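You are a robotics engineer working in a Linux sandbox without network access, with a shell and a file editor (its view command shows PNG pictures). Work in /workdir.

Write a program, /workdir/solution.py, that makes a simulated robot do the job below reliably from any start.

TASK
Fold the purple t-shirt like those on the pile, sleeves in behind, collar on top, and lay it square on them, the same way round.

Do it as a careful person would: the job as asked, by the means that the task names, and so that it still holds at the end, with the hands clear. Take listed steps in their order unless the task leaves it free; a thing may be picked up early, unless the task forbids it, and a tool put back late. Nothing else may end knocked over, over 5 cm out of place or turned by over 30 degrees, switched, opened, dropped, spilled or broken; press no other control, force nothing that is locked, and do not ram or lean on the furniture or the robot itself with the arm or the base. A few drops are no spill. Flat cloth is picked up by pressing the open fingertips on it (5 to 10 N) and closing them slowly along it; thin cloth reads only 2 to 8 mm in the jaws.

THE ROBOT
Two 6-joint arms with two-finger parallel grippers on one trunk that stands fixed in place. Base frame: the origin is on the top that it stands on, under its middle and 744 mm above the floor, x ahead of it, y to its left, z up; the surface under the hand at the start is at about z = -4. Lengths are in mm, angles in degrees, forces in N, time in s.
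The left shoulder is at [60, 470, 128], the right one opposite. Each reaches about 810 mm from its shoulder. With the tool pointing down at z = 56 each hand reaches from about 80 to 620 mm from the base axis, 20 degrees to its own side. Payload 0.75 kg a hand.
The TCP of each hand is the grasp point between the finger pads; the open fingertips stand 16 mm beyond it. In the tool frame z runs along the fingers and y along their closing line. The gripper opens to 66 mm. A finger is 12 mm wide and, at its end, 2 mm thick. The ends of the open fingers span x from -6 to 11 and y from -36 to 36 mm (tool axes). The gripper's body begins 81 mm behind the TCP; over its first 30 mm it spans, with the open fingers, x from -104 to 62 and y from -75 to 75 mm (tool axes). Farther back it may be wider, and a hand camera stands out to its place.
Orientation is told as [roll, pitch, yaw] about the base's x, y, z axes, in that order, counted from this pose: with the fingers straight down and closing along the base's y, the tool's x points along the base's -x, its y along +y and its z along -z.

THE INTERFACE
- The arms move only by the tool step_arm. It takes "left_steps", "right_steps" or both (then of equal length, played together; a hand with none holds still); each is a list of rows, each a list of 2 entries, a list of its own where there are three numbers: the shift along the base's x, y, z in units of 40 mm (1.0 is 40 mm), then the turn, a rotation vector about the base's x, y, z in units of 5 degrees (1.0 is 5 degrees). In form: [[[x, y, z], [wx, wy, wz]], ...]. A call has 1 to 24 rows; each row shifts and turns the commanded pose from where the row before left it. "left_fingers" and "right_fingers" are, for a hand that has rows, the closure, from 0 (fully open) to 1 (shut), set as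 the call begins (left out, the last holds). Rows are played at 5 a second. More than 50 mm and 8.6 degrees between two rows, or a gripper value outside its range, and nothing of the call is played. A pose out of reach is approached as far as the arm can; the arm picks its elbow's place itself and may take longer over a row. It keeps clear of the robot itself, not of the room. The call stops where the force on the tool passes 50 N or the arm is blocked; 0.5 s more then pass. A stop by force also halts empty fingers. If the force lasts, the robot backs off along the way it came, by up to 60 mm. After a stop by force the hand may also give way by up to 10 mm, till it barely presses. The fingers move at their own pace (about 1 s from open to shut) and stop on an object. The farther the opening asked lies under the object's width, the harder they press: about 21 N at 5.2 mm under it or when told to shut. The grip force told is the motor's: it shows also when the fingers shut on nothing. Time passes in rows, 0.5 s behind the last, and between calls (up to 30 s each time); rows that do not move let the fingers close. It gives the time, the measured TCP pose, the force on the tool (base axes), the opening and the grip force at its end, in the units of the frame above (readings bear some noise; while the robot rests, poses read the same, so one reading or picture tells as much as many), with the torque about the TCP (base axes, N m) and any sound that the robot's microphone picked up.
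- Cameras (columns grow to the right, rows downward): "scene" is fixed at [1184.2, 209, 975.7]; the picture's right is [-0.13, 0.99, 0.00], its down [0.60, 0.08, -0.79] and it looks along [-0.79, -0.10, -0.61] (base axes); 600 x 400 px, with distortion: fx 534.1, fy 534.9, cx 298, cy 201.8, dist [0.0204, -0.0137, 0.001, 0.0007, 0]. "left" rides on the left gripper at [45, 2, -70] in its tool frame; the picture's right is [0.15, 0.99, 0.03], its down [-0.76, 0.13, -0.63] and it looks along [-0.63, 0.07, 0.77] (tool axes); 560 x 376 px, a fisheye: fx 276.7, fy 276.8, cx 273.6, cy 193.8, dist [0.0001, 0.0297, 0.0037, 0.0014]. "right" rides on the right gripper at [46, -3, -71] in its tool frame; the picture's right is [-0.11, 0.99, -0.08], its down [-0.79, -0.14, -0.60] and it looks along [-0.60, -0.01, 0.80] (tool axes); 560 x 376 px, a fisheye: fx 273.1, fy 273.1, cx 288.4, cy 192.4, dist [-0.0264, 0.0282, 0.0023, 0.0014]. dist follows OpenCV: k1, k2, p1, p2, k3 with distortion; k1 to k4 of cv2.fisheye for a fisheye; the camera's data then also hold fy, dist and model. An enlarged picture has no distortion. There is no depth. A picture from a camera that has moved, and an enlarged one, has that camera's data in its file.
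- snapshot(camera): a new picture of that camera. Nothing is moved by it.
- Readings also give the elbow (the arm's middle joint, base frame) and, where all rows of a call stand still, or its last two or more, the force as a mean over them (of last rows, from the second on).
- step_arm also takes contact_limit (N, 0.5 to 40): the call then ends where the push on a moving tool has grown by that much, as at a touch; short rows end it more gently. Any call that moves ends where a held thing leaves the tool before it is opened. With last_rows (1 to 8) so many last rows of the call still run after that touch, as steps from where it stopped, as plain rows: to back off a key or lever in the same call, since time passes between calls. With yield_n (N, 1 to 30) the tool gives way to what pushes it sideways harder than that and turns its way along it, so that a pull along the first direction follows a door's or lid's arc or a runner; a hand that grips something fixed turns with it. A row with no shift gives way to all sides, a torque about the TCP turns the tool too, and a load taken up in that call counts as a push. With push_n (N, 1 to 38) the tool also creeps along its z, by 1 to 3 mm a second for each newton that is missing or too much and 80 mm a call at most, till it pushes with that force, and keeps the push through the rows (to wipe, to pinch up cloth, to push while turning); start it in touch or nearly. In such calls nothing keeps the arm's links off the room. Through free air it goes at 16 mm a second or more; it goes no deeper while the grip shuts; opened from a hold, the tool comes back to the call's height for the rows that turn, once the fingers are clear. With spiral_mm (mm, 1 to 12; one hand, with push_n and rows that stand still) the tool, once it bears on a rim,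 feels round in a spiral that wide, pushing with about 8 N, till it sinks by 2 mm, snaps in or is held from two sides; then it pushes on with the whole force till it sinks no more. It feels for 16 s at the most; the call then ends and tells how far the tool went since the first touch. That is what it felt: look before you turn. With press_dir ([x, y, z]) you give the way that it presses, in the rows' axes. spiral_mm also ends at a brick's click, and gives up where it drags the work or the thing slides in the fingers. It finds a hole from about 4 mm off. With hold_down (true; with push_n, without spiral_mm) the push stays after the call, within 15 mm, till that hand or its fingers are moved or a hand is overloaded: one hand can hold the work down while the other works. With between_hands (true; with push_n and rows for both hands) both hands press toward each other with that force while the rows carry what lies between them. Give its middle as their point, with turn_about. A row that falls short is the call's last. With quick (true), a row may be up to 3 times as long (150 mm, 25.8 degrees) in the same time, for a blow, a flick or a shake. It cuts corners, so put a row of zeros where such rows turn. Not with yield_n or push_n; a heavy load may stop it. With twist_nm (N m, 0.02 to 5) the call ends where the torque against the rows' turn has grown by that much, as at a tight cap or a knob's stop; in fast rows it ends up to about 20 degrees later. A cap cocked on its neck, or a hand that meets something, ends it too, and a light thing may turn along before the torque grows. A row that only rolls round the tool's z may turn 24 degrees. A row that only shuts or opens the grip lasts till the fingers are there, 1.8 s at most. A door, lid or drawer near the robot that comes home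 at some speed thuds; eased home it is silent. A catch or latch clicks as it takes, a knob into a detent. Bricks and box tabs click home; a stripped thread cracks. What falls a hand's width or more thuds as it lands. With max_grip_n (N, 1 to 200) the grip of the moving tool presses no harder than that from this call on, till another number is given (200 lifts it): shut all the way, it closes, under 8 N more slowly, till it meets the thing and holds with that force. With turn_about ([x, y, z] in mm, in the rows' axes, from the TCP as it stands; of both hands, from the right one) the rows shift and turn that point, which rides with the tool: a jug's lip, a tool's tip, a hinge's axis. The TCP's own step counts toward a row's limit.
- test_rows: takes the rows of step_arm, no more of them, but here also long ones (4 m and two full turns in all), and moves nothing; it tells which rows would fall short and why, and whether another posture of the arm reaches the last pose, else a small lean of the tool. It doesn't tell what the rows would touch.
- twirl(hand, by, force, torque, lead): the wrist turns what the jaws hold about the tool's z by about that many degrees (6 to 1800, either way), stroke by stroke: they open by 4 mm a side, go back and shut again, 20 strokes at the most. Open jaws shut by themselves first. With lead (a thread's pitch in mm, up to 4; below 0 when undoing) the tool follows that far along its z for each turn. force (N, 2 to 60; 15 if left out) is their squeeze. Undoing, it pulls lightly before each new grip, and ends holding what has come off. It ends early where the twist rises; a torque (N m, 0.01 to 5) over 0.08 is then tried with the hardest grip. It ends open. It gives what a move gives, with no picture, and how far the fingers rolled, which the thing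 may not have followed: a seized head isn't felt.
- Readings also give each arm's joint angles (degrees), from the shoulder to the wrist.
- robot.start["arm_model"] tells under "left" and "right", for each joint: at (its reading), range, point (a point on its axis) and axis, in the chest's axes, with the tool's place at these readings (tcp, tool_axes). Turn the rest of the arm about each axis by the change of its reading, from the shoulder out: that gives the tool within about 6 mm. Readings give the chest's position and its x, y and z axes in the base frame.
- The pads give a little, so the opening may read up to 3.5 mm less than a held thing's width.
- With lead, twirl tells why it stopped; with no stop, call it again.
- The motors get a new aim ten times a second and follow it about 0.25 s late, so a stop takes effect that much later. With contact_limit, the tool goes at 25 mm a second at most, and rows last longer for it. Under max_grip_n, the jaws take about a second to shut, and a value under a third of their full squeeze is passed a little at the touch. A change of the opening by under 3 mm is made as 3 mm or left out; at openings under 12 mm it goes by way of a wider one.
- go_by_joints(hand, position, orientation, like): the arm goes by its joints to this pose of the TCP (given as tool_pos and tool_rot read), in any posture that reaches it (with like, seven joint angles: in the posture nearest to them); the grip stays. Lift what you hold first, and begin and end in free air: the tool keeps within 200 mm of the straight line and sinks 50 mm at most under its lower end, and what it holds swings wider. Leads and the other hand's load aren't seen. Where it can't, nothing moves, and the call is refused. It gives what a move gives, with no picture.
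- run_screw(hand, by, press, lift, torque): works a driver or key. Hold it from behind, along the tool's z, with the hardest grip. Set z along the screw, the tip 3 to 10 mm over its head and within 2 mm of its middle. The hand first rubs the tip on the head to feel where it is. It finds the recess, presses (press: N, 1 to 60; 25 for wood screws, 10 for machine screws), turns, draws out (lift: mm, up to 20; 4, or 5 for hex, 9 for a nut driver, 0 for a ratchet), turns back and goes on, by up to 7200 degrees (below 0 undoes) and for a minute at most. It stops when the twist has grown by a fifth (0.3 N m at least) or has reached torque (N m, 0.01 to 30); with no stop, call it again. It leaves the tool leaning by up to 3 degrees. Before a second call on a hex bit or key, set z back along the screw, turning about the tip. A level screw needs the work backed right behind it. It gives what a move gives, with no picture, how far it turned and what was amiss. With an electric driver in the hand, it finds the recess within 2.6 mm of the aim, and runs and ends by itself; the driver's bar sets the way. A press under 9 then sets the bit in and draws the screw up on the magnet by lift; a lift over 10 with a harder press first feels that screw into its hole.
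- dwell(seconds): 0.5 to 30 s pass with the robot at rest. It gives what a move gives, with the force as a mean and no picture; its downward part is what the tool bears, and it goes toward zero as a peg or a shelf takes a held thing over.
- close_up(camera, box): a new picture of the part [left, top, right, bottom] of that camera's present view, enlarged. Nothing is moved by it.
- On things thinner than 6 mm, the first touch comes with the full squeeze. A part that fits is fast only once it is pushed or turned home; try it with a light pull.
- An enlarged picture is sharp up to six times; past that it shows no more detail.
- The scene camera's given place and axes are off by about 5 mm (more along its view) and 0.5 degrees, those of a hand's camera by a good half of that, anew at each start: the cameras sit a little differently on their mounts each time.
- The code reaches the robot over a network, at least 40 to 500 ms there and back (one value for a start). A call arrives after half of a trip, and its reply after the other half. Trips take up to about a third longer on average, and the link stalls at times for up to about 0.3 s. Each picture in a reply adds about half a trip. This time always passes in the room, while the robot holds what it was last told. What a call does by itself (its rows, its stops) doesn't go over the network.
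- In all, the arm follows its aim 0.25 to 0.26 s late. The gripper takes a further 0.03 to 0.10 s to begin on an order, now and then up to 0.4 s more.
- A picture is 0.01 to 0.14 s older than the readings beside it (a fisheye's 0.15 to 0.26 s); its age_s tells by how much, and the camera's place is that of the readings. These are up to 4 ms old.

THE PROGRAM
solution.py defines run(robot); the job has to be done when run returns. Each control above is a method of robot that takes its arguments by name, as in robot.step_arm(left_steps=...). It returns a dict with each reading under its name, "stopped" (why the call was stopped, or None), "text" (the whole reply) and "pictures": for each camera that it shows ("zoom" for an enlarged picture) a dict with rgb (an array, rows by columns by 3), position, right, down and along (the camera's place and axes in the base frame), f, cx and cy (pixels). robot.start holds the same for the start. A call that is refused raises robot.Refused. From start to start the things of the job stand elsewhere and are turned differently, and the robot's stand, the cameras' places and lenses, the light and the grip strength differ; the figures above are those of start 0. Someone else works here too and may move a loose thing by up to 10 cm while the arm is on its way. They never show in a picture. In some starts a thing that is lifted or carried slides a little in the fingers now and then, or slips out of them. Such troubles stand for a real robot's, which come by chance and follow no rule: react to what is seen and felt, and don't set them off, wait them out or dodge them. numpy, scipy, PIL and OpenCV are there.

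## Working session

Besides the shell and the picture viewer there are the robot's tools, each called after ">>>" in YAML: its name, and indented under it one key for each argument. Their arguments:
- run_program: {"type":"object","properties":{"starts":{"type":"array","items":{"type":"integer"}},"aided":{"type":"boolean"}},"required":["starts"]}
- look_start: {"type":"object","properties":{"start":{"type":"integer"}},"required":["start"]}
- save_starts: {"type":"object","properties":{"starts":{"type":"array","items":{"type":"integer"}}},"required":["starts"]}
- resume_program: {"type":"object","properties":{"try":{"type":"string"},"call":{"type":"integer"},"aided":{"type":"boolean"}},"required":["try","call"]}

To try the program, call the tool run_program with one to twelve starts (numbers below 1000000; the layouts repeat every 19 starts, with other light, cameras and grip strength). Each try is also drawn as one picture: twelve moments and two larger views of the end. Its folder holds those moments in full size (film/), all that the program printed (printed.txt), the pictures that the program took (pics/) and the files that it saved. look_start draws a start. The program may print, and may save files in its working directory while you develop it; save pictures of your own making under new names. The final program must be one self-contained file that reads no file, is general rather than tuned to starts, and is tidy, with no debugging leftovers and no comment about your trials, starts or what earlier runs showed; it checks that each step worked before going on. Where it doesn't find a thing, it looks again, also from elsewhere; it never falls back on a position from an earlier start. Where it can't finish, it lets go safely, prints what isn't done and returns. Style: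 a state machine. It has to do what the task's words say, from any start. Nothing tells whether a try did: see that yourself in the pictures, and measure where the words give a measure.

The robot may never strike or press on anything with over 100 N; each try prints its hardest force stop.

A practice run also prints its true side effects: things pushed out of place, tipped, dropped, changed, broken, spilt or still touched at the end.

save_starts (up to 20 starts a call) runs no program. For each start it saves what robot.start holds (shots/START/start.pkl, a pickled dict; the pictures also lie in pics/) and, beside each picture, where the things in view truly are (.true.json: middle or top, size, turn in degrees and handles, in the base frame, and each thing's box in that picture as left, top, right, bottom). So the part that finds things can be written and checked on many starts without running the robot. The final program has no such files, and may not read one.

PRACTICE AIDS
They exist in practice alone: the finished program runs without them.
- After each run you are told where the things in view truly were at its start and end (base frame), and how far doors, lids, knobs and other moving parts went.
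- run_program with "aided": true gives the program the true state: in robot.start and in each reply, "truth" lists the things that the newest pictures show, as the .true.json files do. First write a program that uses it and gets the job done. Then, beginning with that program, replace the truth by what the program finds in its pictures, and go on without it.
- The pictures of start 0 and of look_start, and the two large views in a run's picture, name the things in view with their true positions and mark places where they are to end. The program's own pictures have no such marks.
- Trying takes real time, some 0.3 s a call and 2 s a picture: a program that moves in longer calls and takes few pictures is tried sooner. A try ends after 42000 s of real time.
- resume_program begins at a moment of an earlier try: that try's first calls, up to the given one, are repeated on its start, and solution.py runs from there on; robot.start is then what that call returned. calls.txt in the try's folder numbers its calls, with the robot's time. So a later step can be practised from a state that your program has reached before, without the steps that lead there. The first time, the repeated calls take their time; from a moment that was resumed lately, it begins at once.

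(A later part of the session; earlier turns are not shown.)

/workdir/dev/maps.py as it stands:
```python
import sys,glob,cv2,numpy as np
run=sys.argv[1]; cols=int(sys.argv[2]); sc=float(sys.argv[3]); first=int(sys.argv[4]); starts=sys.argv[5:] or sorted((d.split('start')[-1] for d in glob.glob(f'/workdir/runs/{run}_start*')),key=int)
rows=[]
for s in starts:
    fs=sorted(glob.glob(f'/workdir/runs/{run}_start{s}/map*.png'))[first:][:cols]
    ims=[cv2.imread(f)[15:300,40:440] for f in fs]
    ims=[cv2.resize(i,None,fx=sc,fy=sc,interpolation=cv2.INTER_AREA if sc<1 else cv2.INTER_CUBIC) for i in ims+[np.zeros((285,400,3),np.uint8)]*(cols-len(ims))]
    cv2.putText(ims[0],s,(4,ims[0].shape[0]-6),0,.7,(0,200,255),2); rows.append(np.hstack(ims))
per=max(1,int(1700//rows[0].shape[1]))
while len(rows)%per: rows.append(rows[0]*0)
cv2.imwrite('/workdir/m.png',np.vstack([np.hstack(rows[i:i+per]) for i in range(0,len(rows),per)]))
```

View /workdir/m.png

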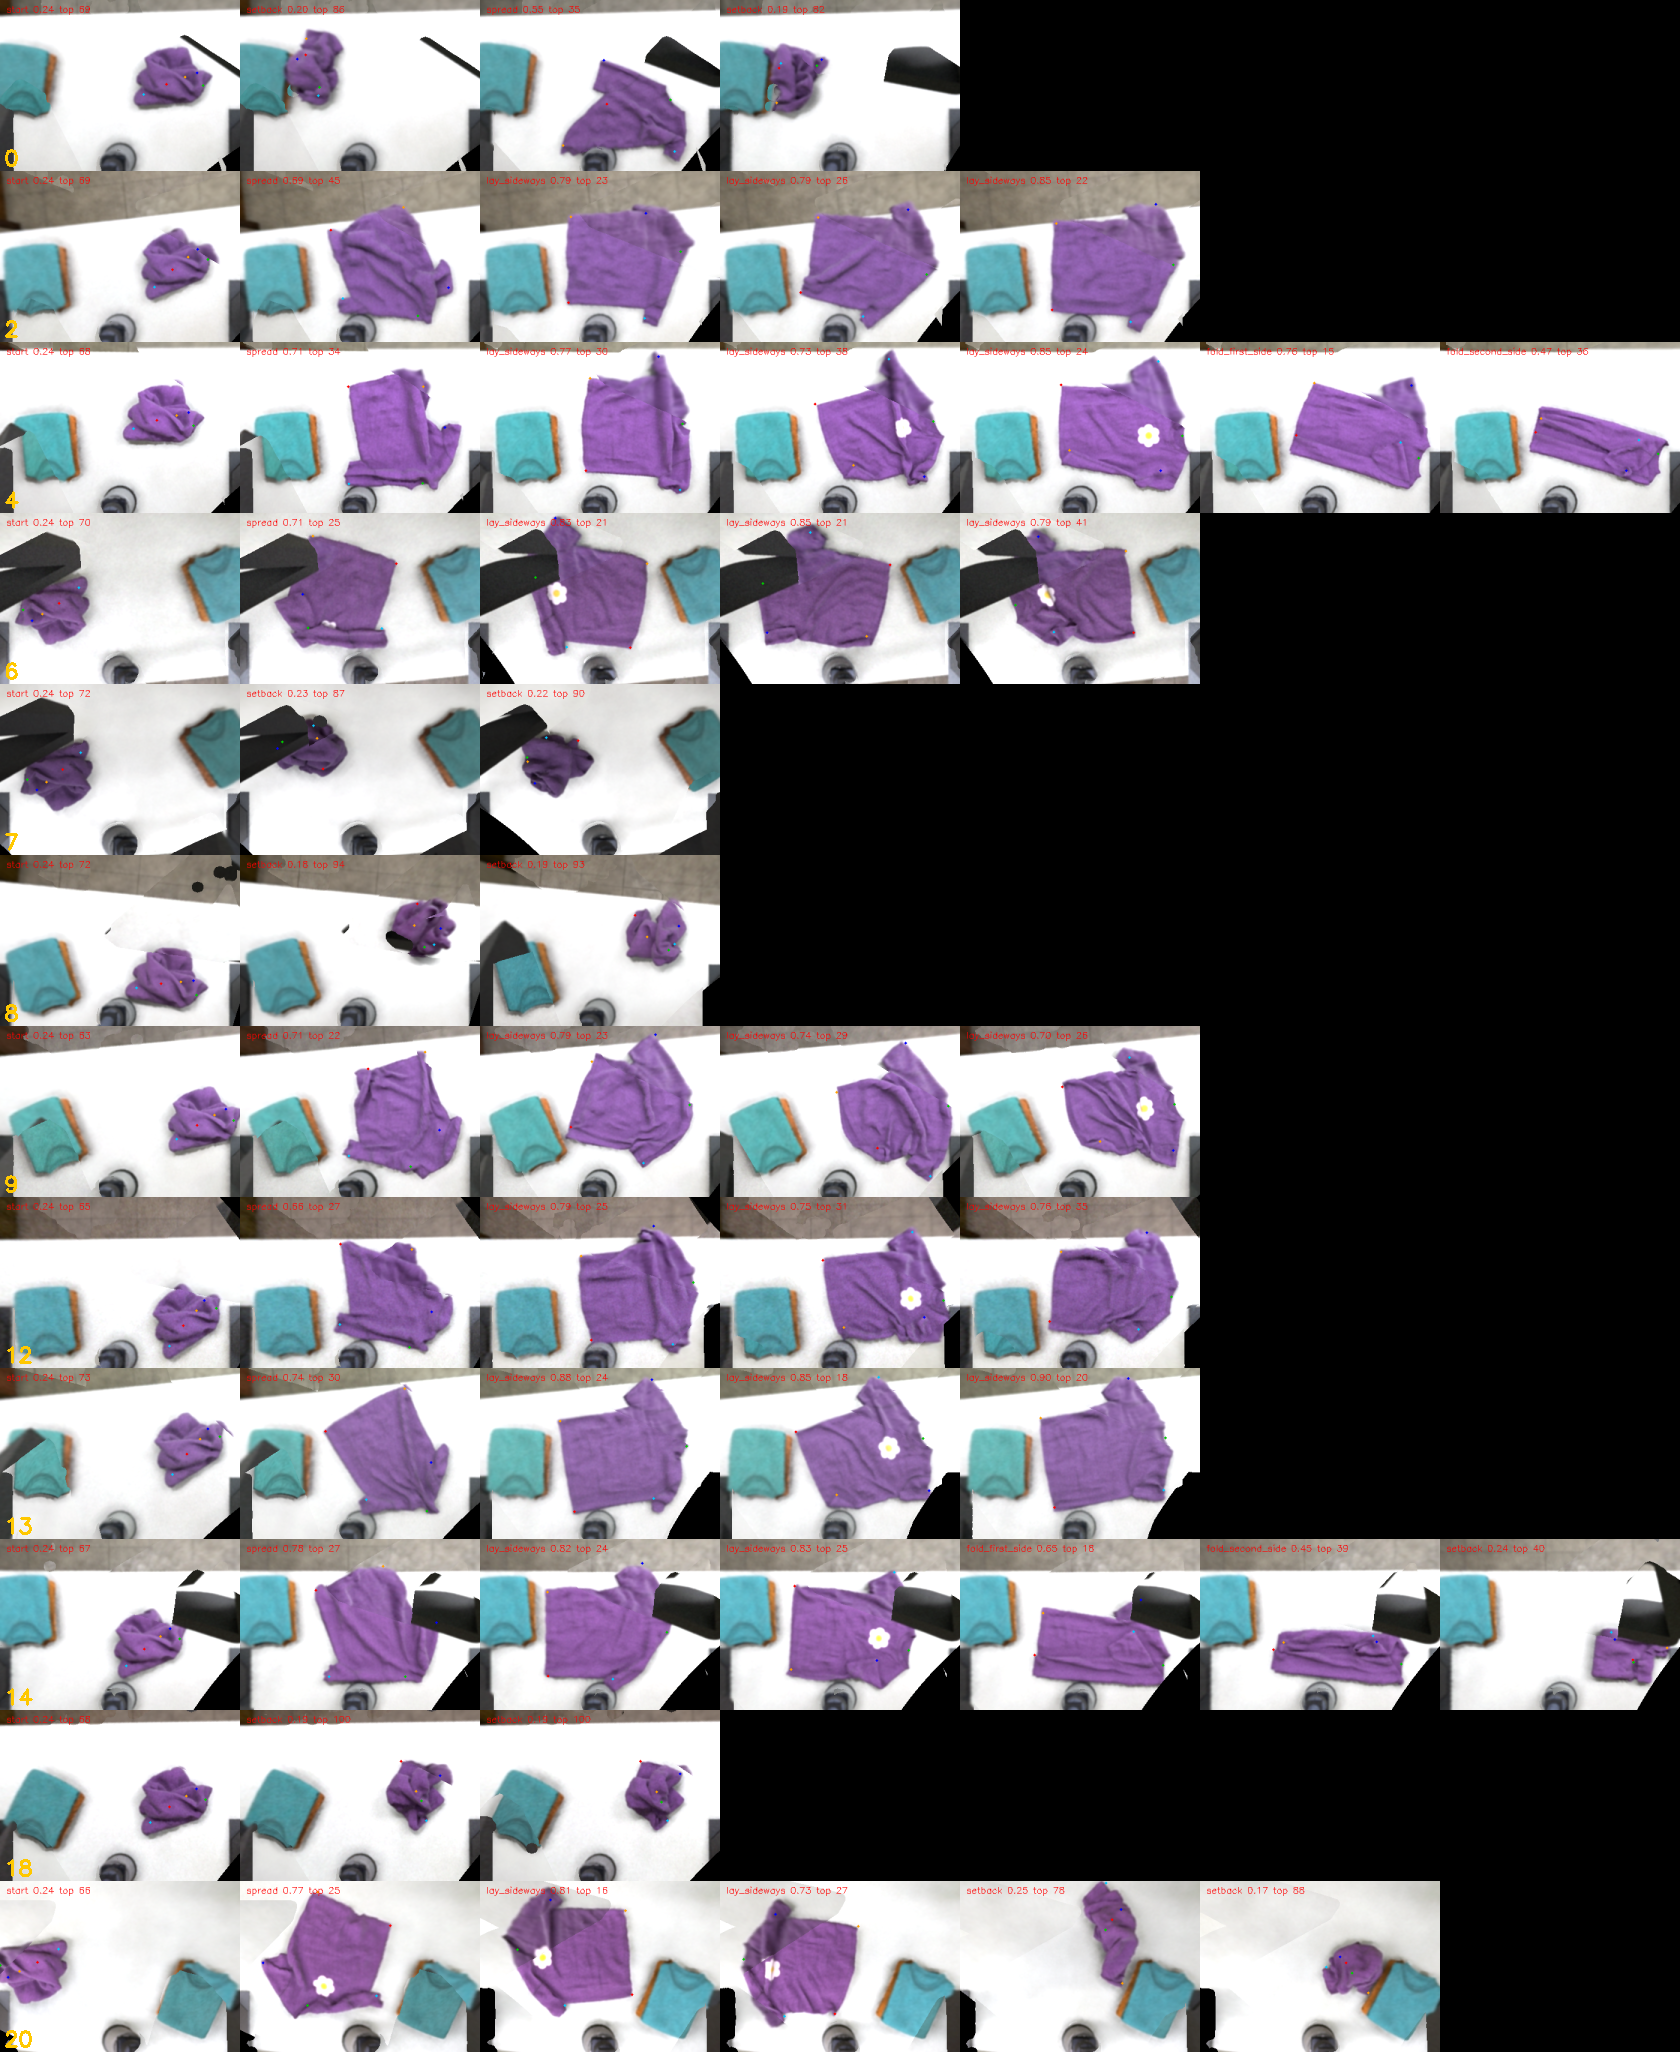

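```bash
cd /workdir; python dev/maps.py 012 6 0.62 1 0 3 4 8 12 13 14 20; cat runs/012_start13/log.txt | cut -c1-220 | sed -n '/STATE fold_sides/,$p'
```

```text
STATE fold_sides
   site (array([ 155., -100.]), 0.0)
#75 _m<go_outward<stand_by<hang_up w777 t96.5 L [276, 236, 327] F[-0.3, -0.5, 2.0] g13.2/0 R [278, -228, 324] F[0.5, 0.4, 2.7] g12.4/0 
#76 _m<pinch<g<hang_up w778 t97.9 L [271, 112, 131] F[-0.5, 1.5, 1.1] g43.2/0 R [300, -213, 130] F[1.4, 0.7, 2.5] g43.6/0 
#77 _m<pinch<g<hang_up w787 t99.5 L [273, 109, 22] F[0.7, -1.1, 4.0] g43.2/0 R [302, -210, 20] F[1.5, 0.8, 6.2] g43.6/0 
#78 _m<press<pinch w798 t100.4 L [273, 108, 21] F[-0.7, -0.2, 8.2] g43.2/0 R [302, -210, 20] F[0.8, 0.0, 9.5] g43.6/0 
#79 _m<set_fingers<pinch w846 t103.5 L [273, 107, 20] F[-1.1, 1.5, 7.3] g6.4/16 R [303, -208, 20] F[-2.0, -0.4, 13.5] g3.6/16 
   pinch {'left': array([272. , 112. ,  -4. , -85.2,   0. ,  -0. ]), 'right': array([ 300. , -222. ,   -4. ,   94.8,   -0. ,    0. ])}
#80 _m<lift_pair<hang_up w895 t107.0 L [323, 112, 355] F[-0.5, 0.2, -3.5] g6.4/16 R [316, -204, 367] F[-3.5, -4.8, -6.0] g3.6/16 
#81 _m<stretch<hang_up w912 t108.2 L [323, 122, 360] F[7.0, -6.6, 6.7] g6.4/15 R [318, -215, 369] F[-4.7, -4.4, -7.5] g3.6/16 
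   tension -1.1 at 343
#82 _m<stretch<hang_up w921 t109.0 L [323, 134, 360] F[6.3, -7.5, 6.6] g6.4/15 R [324, -221, 361] F[5.4, 7.4, 6.9] g3.6/16 
   tension 1.2 at 361
#83 _m<stretch<hang_up w932 t109.8 L [322, 139, 360] F[5.6, -8.0, 6.9] g6.4/16 R [323, -225, 360] F[6.0, 7.3, 5.9] g3.6/16 
   tension 1.5 at 371
#84 _m<stretch<hang_up w944 t110.9 L [316, 147, 371] F[-5.5, 1.1, -8.4] g6.4/15 R [322, -228, 359] F[6.1, 10.4, 6.5] g3.6/16 
   tension 5.3 at 382
#86 _m<fold_sides w981 t114.1 L [153, 87, 190] F[1.0, -10.8, 0.6] g6.4/15 R [154, -279, 192] F[2.8, 6.8, 1.6] g3.6/16 
#88 _m<fold_sides w1034 t117.9 L [326, 87, 30] F[-7.1, 3.3, -0.2] g6.0/15 R [327, -278, 22] F[-5.6, 0.6, 0.2] g3.6/16 
#89 _m<set_fingers<let_go w1049 t119.1 L [328, 88, 29] F[-6.3, 6.1, 0.3] g30.0/0 R [328, -282, 21] F[-5.2, -1.8, 0.6] g30.4/0 
#90 _m<let_go<fold_sides w1062 t121.0 L [356, 90, 126] F[-2.6, 2.2, -1.9] g30.0/0 R [354, -282, 115] F[-1.7, 0.1, -4.4] g30.4/0 
STATE check_strip
#91 _m<survey<survey<survey w1064 t123.8 L [208, 175, 507] F[1.8, 0.4, -3.3] g66.0/0 R [206, -166, 511] F[1.1, -0.5, -2.4] g66.0/0 
#94 _m<set_fingers<survey w1067 t127.0 L [207, 175, 512] F[0.5, -2.1, 0.7] g12.4/0 R [205, -166, 514] F[0.6, -0.2, -3.5] g13.2/0 
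   __init__ (array([407.8, 158.9]), array([255.7, -91. ]), 89, 'beyond 16')
LOOK fold_sides 65700.0 {'own_corners': [[260.0, -292.0, 1.0], [274.0, -290.0, 1.0], [222.0, 48.0, 5.0], [314.0, 26.0, 5.0]], 'neck': [258.0, 107.0, 2.0], 'top_z': 30.0, 'lies_open': 0.44}
STATE halve
   site (array([125.,   0.]), 0.0)
#97 _m<go_outward<stand_by<halve w1072 t130.5 L [277, 237, 327] F[-0.4, -0.6, 1.7] g12.4/0 R [278, -228, 325] F[-0.6, 1.3, 2.0] g13.2/0 
#98 _m<pinch<g<halve w1073 t132.7 L [304, -67, 126] F[-3.8, 8.9, -1.4] g43.6/0 R [189, -75, 120] F[-0.6, -5.1, -0.1] g43.2/0 
#99 _m<pinch<g<halve w1094 t134.9 L [307, -74, 22] F[1.4, -1.0, 5.7] g42.4/0 R [190, -68, 18] F[-1.2, 0.8, 9.4] g43.2/0 
#100 _m<press<pinch w1107 t135.7 L [307, -74, 22] F[1.2, -2.1, 6.4] g42.4/0 R [190, -68, 18] F[-0.8, -0.1, 10.3] g43.2/0 
#101 _m<press<pinch w1119 t136.6 L [307, -75, 21] F[1.1, -4.2, 11.2] g42.8/1 R [190, -68, 18] F[-0.6, 0.5, 10.6] g43.2/0 
#102 _m<set_fingers<pinch w1182 t139.7 L [308, -76, 21] F[-1.1, 3.0, 12.1] g5.2/17 R [190, -67, 18] F[-0.2, -0.1, 8.8] g5.2/16 
   pinch {'left': array([305.4, -76.7,  -4. , -21.2,  11.2,  -4.3]), 'right': array([206.6, -74.7,  -4. ,  -1.2,  40. ,  -0.8])}
#103 _m<raise_crease<halve w1245 t143.2 L [313, 52, 246] F[-1.3, 0.5, -3.5] g4.8/16 R [196, 58, 262] F[-0.2, -10.2, -5.1] g4.8/15 
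#104 _m<halve w1305 t147.1 L [255, 51, 252] F[4.5, -7.8, 4.1] g4.8/15 R [241, -45, 254] F[2.7, 7.1, 2.1] g4.4/14 
#105 _m<drape<halve w1333 t149.0 L [136, 51, 256] F[3.5, -8.0, 3.0] g4.8/15 R [121, -45, 255] F[0.8, 5.8, 1.4] g4.4/14 
#107 _m<drape<halve w1394 t153.4 L [340, 51, 32] F[-8.3, 8.3, 0.2] g4.4/15 R [328, -49, 34] F[-4.8, -3.6, 2.2] g4.0/15 
#108 _m<set_fingers<let_go w1410 t154.4 L [342, 52, 31] F[-5.7, 6.1, 0.7] g29.6/0 R [330, -49, 32] F[-4.0, -4.2, 1.2] g30.4/0 
#109 _m<let_go<drape w1428 t156.2 L [366, 56, 116] F[0.7, -1.8, -2.2] g29.6/0 R [328, -67, 124] F[-0.1, 0.2, -4.5] g30.4/0 
STATE check_packet
#110 _m<survey<survey<survey w1430 t160.9 L [207, 174, 508] F[0.1, -1.0, -2.5] g65.6/0 R [206, -166, 511] F[0.9, -0.5, -3.1] g66.0/0 
#113 _m<set_fingers<survey w1434 t163.8 L [207, 176, 513] F[0.7, -1.1, 1.4] g12.4/0 R [204, -168, 516] F[-0.6, 0.4, -5.7] g13.2/0 
   __init__ (array([199.3, 192.9]), array([244.,   2.]), 88, 'beyond 15')
LOOK halve 38756.0 {'own_corners': [[146.0, -94.0, 1.0], [175.0, 86.0, 12.0], [201.0, -35.0, 14.0], [193.0, 11.0, 5.0]], 'neck': [147.0, -9.0, 2.0], 'top_z': 40.0, 'lies_open': 0.27}
STATE stack
#116 _m<go_outward<stand_by<stack w1437 t166.9 L [277, 237, 328] F[0.4, -0.2, 1.9] g12.4/0 R [278, -228, 324] F[0.0, -0.2, 1.9] g13.2/0 
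#117 _m<pinch<g<stack w1439 t168.7 L [239, -79, 129] F[-2.2, 11.0, -3.8] g45.6/0 
#118 _m<pinch<g<stack w1449 t170.3 L [241, -86, 25] F[0.3, -0.8, 5.7] g45.6/0 
#119 _m<press<pinch w1462 t171.2 L [240, -85, 24] F[-1.2, 0.0, 9.3] g46.0/1 
#120 _m<set_fingers<pinch w1512 t174.0 L [242, -86, 24] F[-0.1, -0.1, 8.9] g8.0/15 
   pinch {'left': array([241. , -87.6,  -4. ,  -1.9,  16. ,  -0.5])}
#121 _m<raise_crease<stack w1557 t177.2 L [248, 38, 248] F[2.4, -7.3, 1.4] g6.4/22 
#122 _m<drape<stack w1598 t180.2 L [176, 372, 267] F[3.0, -2.8, 1.1] g6.4/21 
#124 _m<drape<stack w1649 t184.2 L [200, 175, 71] F[-1.5, 5.8, 1.6] g6.4/21 
#125 _m<set_fingers<let_go w1663 t185.9 L [200, 174, 71] F[0.5, -0.9, -0.6] g30.4/0 
#126 _m<let_go<drape w1668 t187.5 L [203, 146, 161] F[-0.4, 0.7, -2.8] g30.4/0 
STATE check_stack
#127 _m<survey<survey<survey w1670 t191.3 L [185, 257, 511] F[1.5, -0.3, -1.9] g66.0/0 R [206, -167, 512] F[2.1, 0.2, -3.3] g65.6/0 
#130 _m<set_fingers<survey w1673 t195.0 L [185, 258, 513] F[1.0, 0.2, -2.0] g12.4/0 R [206, -168, 517] F[2.5, 2.9, 4.8] g12.4/0 
LOOK stack 36984.0 {'own_corners': [[167.0, 189.0, 43.0], [128.0, 286.0, 46.0], [144.0, 245.0, 42.0], [138.0, 264.0, 50.0]], 'neck': [105.0, 221.0, 43.0], 'top_z': 92.0, 'lies_open': 0.24}
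```

View /workdir/m.png

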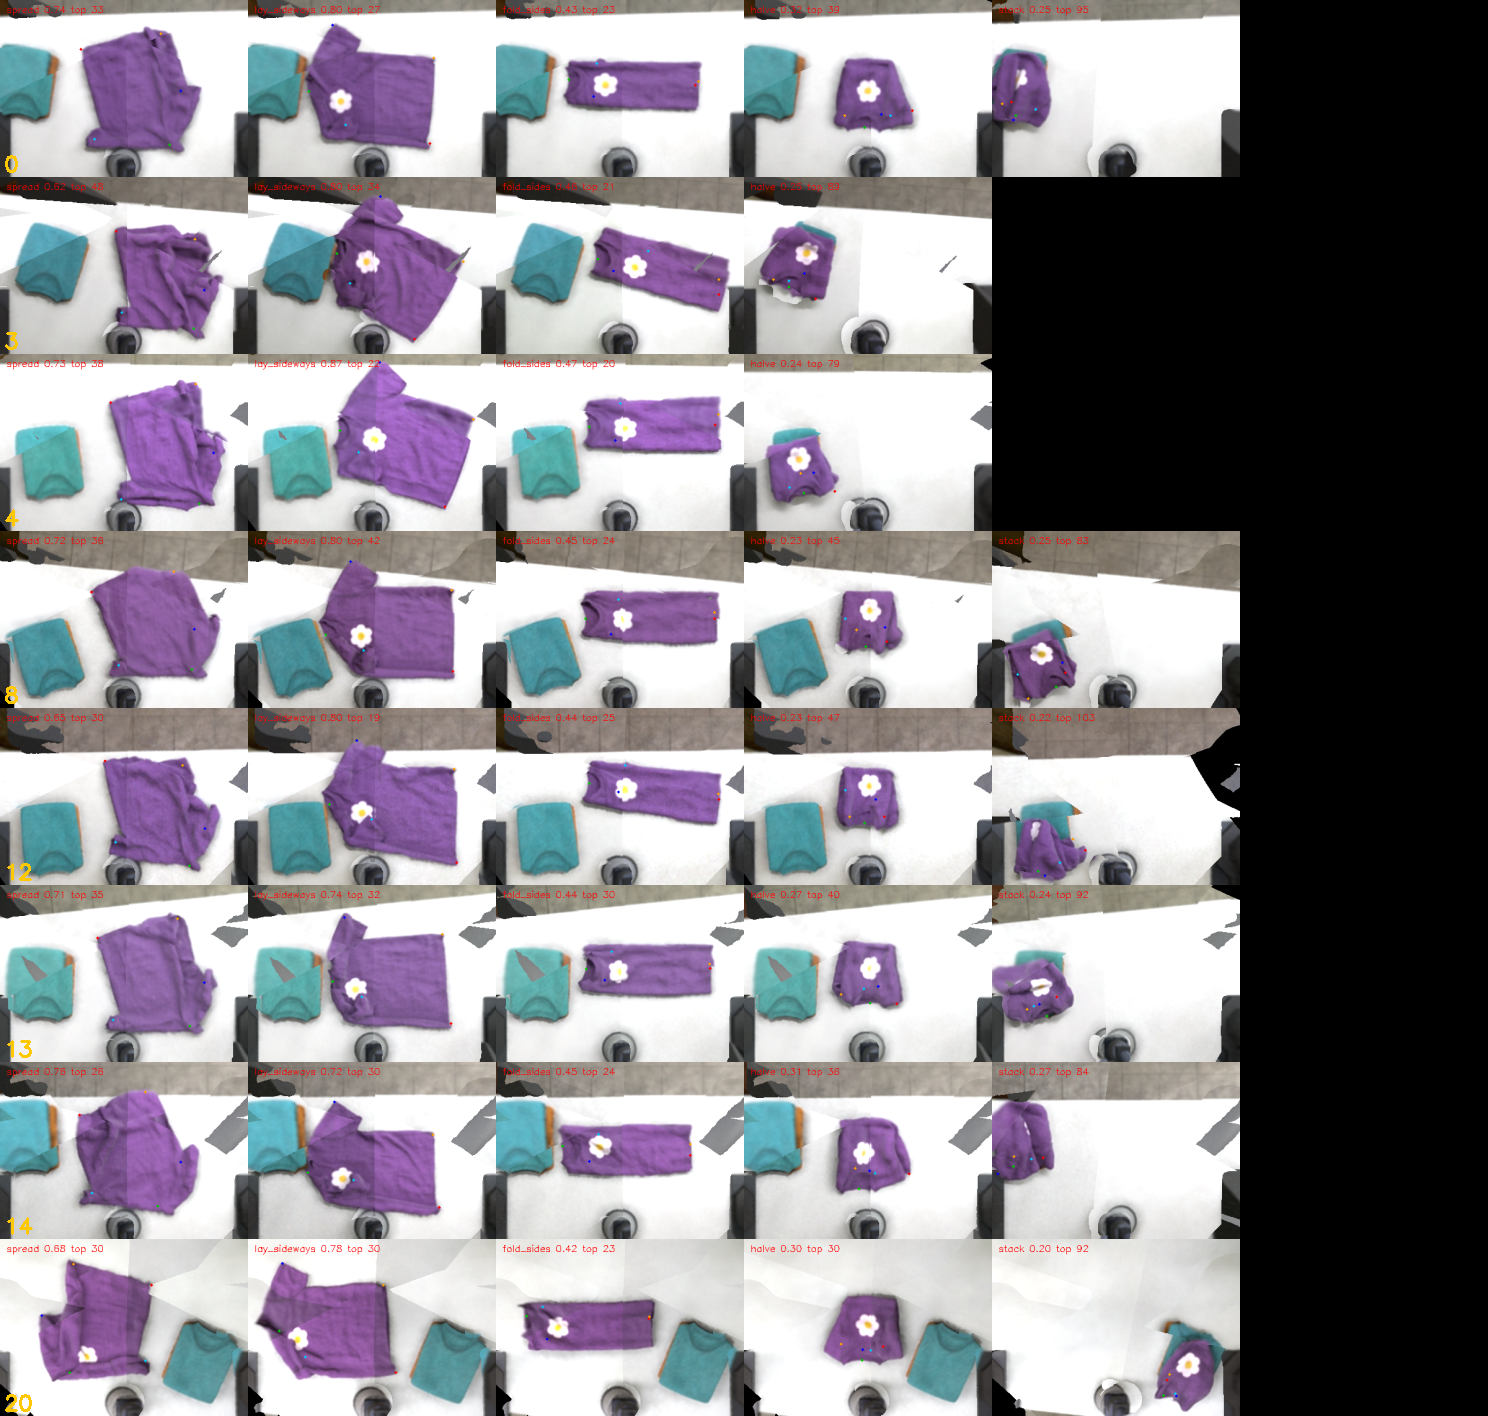

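```bash
cd /workdir; grep -h -o "EXTRA.*" runs/01[012]_*/log.txt | sed 's/[0-9]\+/N/g' | sort | uniq -c | sort -rn | cut -c1-330 | head -20; sed -n 62,92p src_v1/f_job.py; cat dev/v3.py dev/load.py; python dev/v3.py 2 2 010_4:6,7 010_14:5,6
```

```text
     33 EXTRA ['stops so far: N']
     12 EXTRA ['stopped in row N (right hand): the held thing left the tool; the commanded pose is now the measured one']
      5 EXTRA ['stopped in row N (left hand): the held thing left the tool; the commanded pose is now the measured one']
      2 EXTRA ['stops so far: N, the hardest at N N']
      1 EXTRA ['stops so far: N, the hardest at N N', 'stopped in row N (right hand): the force on the tool passed its limit at N N (the readings are from after the stop); the commanded pose is now the measured one']
      1 EXTRA ['stops so far: N', 'stopped in row N (right hand): the arm was blocked (hand on the other arm); the commanded pose is now the measured one']
      1 EXTRA ['stops so far: N', 'stopped in row N (left hand): the arm was blocked (hand on the other arm); the commanded pose is now the measured one']
      1 EXTRA ['heard: thud, thud', 'stops so far: N, the hardest at N N']
                    + 0.3 * abs(y) + 0.3 * abs(x - 115) + 1.5 * abs(angle))
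            if cost < best[0]:
                best = cost, frame
        return best[1]

    def pair_poses(self, spots, site, closings=None, slack=0.02):
        line = bearing(spots["left"] - spots["right"])
        turn = wrap(site.angle + 90 - line)
        poses, cost = self.hands.choose({hand: self.hands.pinch_options(
            hand, spots[hand], closings[hand] if closings else line + 90, turn, slack) for hand in HANDS})
        return poses, cost + 0.2 * abs(turn) + 4 * max(0, abs(turn) - 120)

    def lay_out(self, poses, site, drop, widest, anchor=None):
        """Pinch, lift and stretch the shirt, and draw it onto the table toward the robot."""
        hands, angle = self.hands, site.angle + 90
        hands.pinch(poses)
        station = np.array([320, site.origin[1] / 2])
        width = hands.lift_pair(station, drop + 45, angle)
        width = hands.stretch(station, drop + 45, angle, width, widest)
        aside = 0 if anchor is None else SIDE[anchor] * (195 - width / 2)
        far = min(self.edge.origin[0] + 110, 585) - site.origin[0] - 200 * abs(site.along[1])
        path = [(far, drop + 10), (max(far - 0.9 * drop - 20, 40), 50), (0, TABLE_Z + 2)]
        hands.go([hands.pair(site.to_table([ahead, aside]) * [1, 1 - 0.5 * z / drop], z, angle, width)
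                  for ahead, z in path], pace=[45, 35, 22])
        hands.let_go(HANDS)

    # ---- opening the shirt out

    def inspect(self):
        self.look()
        if area(self.mask) < 0.5 * FLAT_AREA:
from load import *
ims=[]
for a in sys.argv[3:]:
    d,tags=a.split(':'); L=looks('/workdir/runs/'+d.replace('_','_start'))
    for t in tags.split(','):
        tag=[k for k in L if k.startswith('%02d'%int(t))][0]; V,T=L[tag]
        V.sort(key=lambda v:norm(v.camera()[0][:2]-np.array(T['middle'][:2])) if T and 'middle' in T else 0)
        O=Overhead(V,TABLE_Z+8); C=Canvas(O,float(sys.argv[2]),(20,520),(-420,420)); C.truth(T); C.text(d+' '+tag); ims.append(C.im)
grid(ims,int(sys.argv[1]))
import sys,pickle,glob,os
sys.path.insert(0,'/workdir/dev')
exec(''.join(open(f).read() for f in sorted(glob.glob('/workdir/src/*.py'))))
np.set_printoptions(suppress=True,precision=1,linewidth=200)
def shots(d):
    S=[]
    with open(d+'/shots.pkl','rb') as f:
        while True:
            try: s=pickle.load(f)
            except EOFError: break
            s['rgb']=cv2.imread(d+'/pics/'+s['file'])[...,::-1].copy(); S.append(s)
    return S
def grid(ims,cols,out='/workdir/m.png'):
    ims=list(ims)
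    while len(ims)%cols: ims.append(ims[0]*0)
    cv2.imwrite(out,np.vstack([np.hstack(ims[r:r+cols]) for r in range(0,len(ims),cols)]))
def looks(d):
    """{tag: (views, truth)} of a run."""
    st=pickle.load(open(d+'/start.pkl','rb')); E=pickle.load(open(d+'/errors.pkl','rb'))
    A={h:Arm(h,st) for h in HANDS}
    for h in HANDS: A[h].errors=E[h]
    out={}
    with open(d+'/shots.pkl','rb') as f:
        while True:
            try: s=pickle.load(f)
            except EOFError: break
            if s['tag'] and s['cam']!='scene' and not s['zoom']:
                s['rgb']=cv2.imread(d+'/pics/'+s['file'])[...,::-1].copy()
                e=out.setdefault(s['tag'],[[],None]); e[0].append(View(s,A[s['cam']],s['read']))
                for t in s['truth'] or []:
                    if 'purple' in t['name']: e[1]=t
    return out
class Canvas:
    def __init__(s,O,k=1.0,x=(0,580),y=(-400,400),gain=235):
        s.k=k;s.x=x;s.y=y
        X,Y=np.meshgrid(np.arange(x[1],x[0],-1/k),np.arange(y[1],y[0],-1/k),indexing='ij')
        s.im=(np.nan_to_num(sample(O.colours,cells(np.stack([X,Y],-1))))[...,::-1]*gain).clip(0,255).astype(np.uint8).copy()
    def px(s,p): p=np.asarray(p,float); return np.round(np.stack([(s.y[1]-p[...,1]),(s.x[1]-p[...,0])],-1)*s.k*4).astype(np.int32)
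    def line(s,P,c=(0,255,0),closed=True): cv2.polylines(s.im,[s.px(P)],closed,c,1,cv2.LINE_AA,2)
    def dot(s,p,c=(0,0,255),r=3): cv2.circle(s.im,tuple(s.px(np.asarray(p)[:2]).tolist()),int(r*4),c,-1,cv2.LINE_AA,2)
    def text(s,t,row=0): cv2.putText(s.im,t,(3,13+14*row),0,.45,(0,0,230),1)
    def truth(s,t):
        if t:
            for i,p in enumerate(t['own_corners']+[t['neck']]): s.dot(p,[(0,0,255),(0,160,255),(255,0,0),(255,200,0),(0,200,0)][i],2.5)
```

View /workdir/m.png

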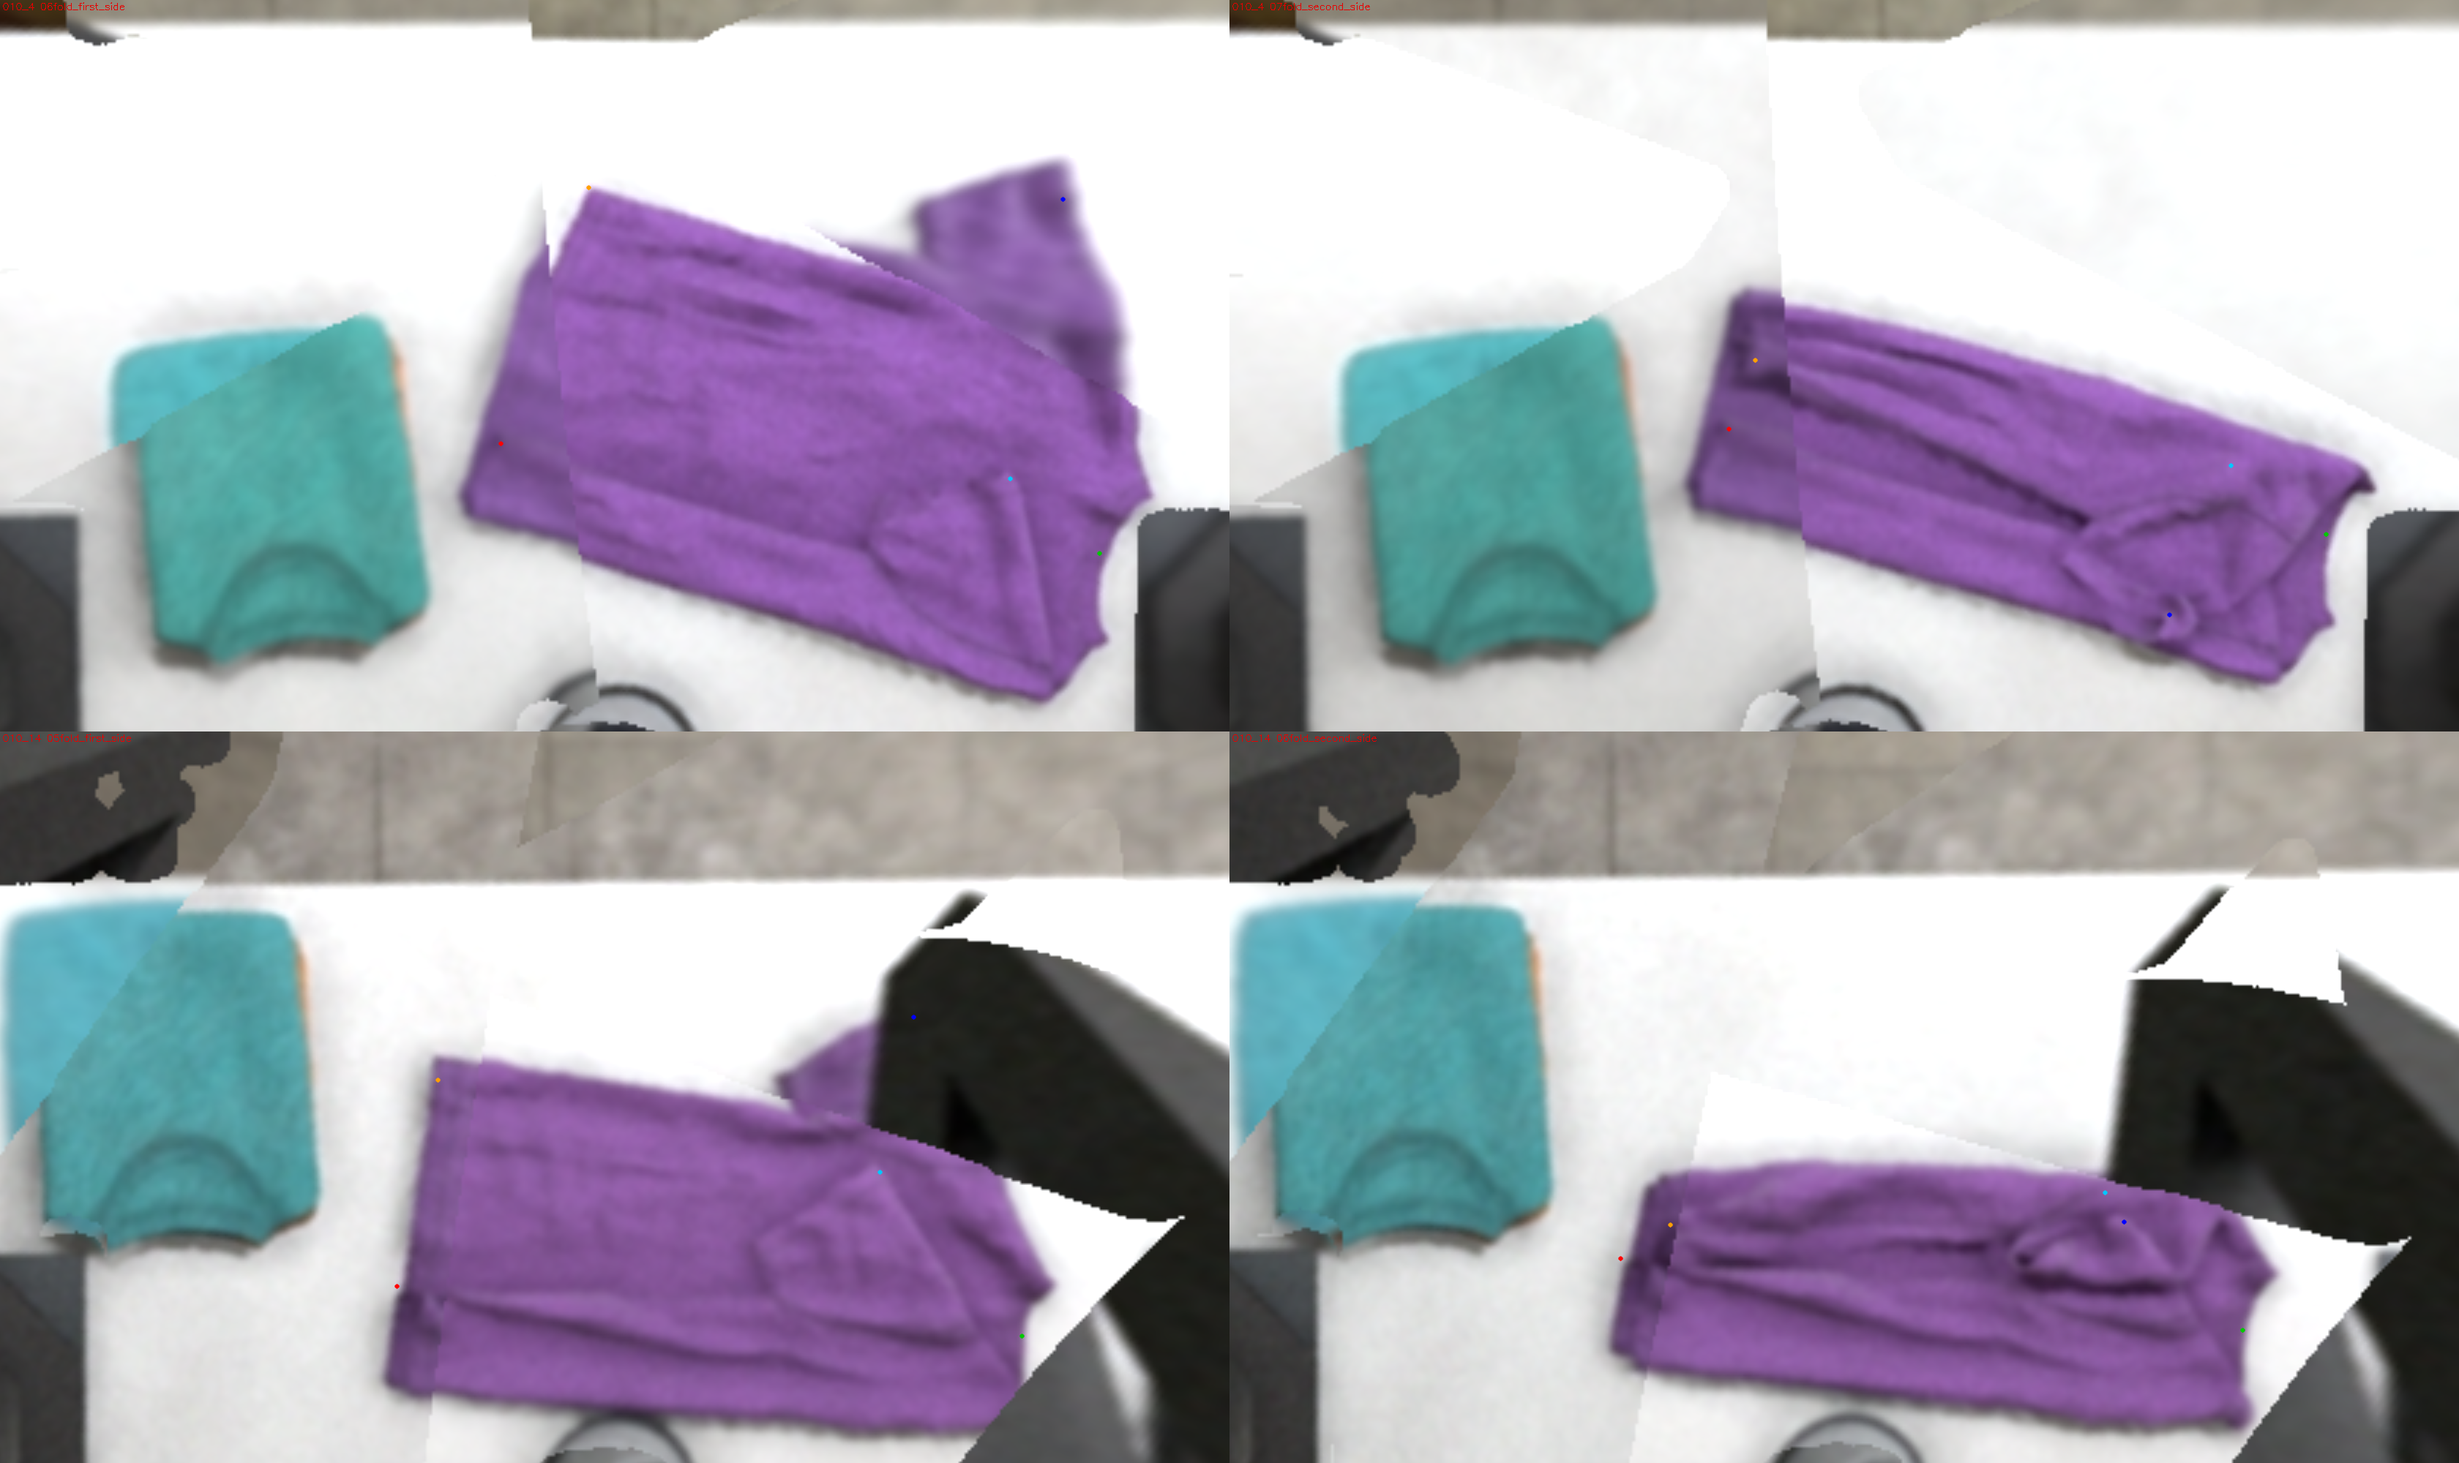

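```bash
cd /workdir; grep -h -i "out of reach" runs/*/log.txt runs/*/printed.txt | cut -c1-600 | head -5
```

```text
#21 pinch<grab<spread w30 t23.0 L [214, 400, 42] F[0, 0, 3] g42.9/0 R [308, 183, 12] F[2, 2, 2] g42.9/0 EXTRA ["left hand out of reach, approached as far as the arm can: row 3 (row 3: the arm would meet the robot's body; short by 8.0 mm and 0.0 degrees)"]
#22 press<pinch<grab<spread w50 t24.2 L [214, 400, 41] F[0, -1, 3] g42.9/0 R [308, 184, 11] F[0, -1, 4] g42.9/0 EXTRA ["left hand out of reach, approached as far as the arm can: row 1 (row 1: the arm would meet the robot's body; short by 4.0 mm and 0.0 degrees)"]
```

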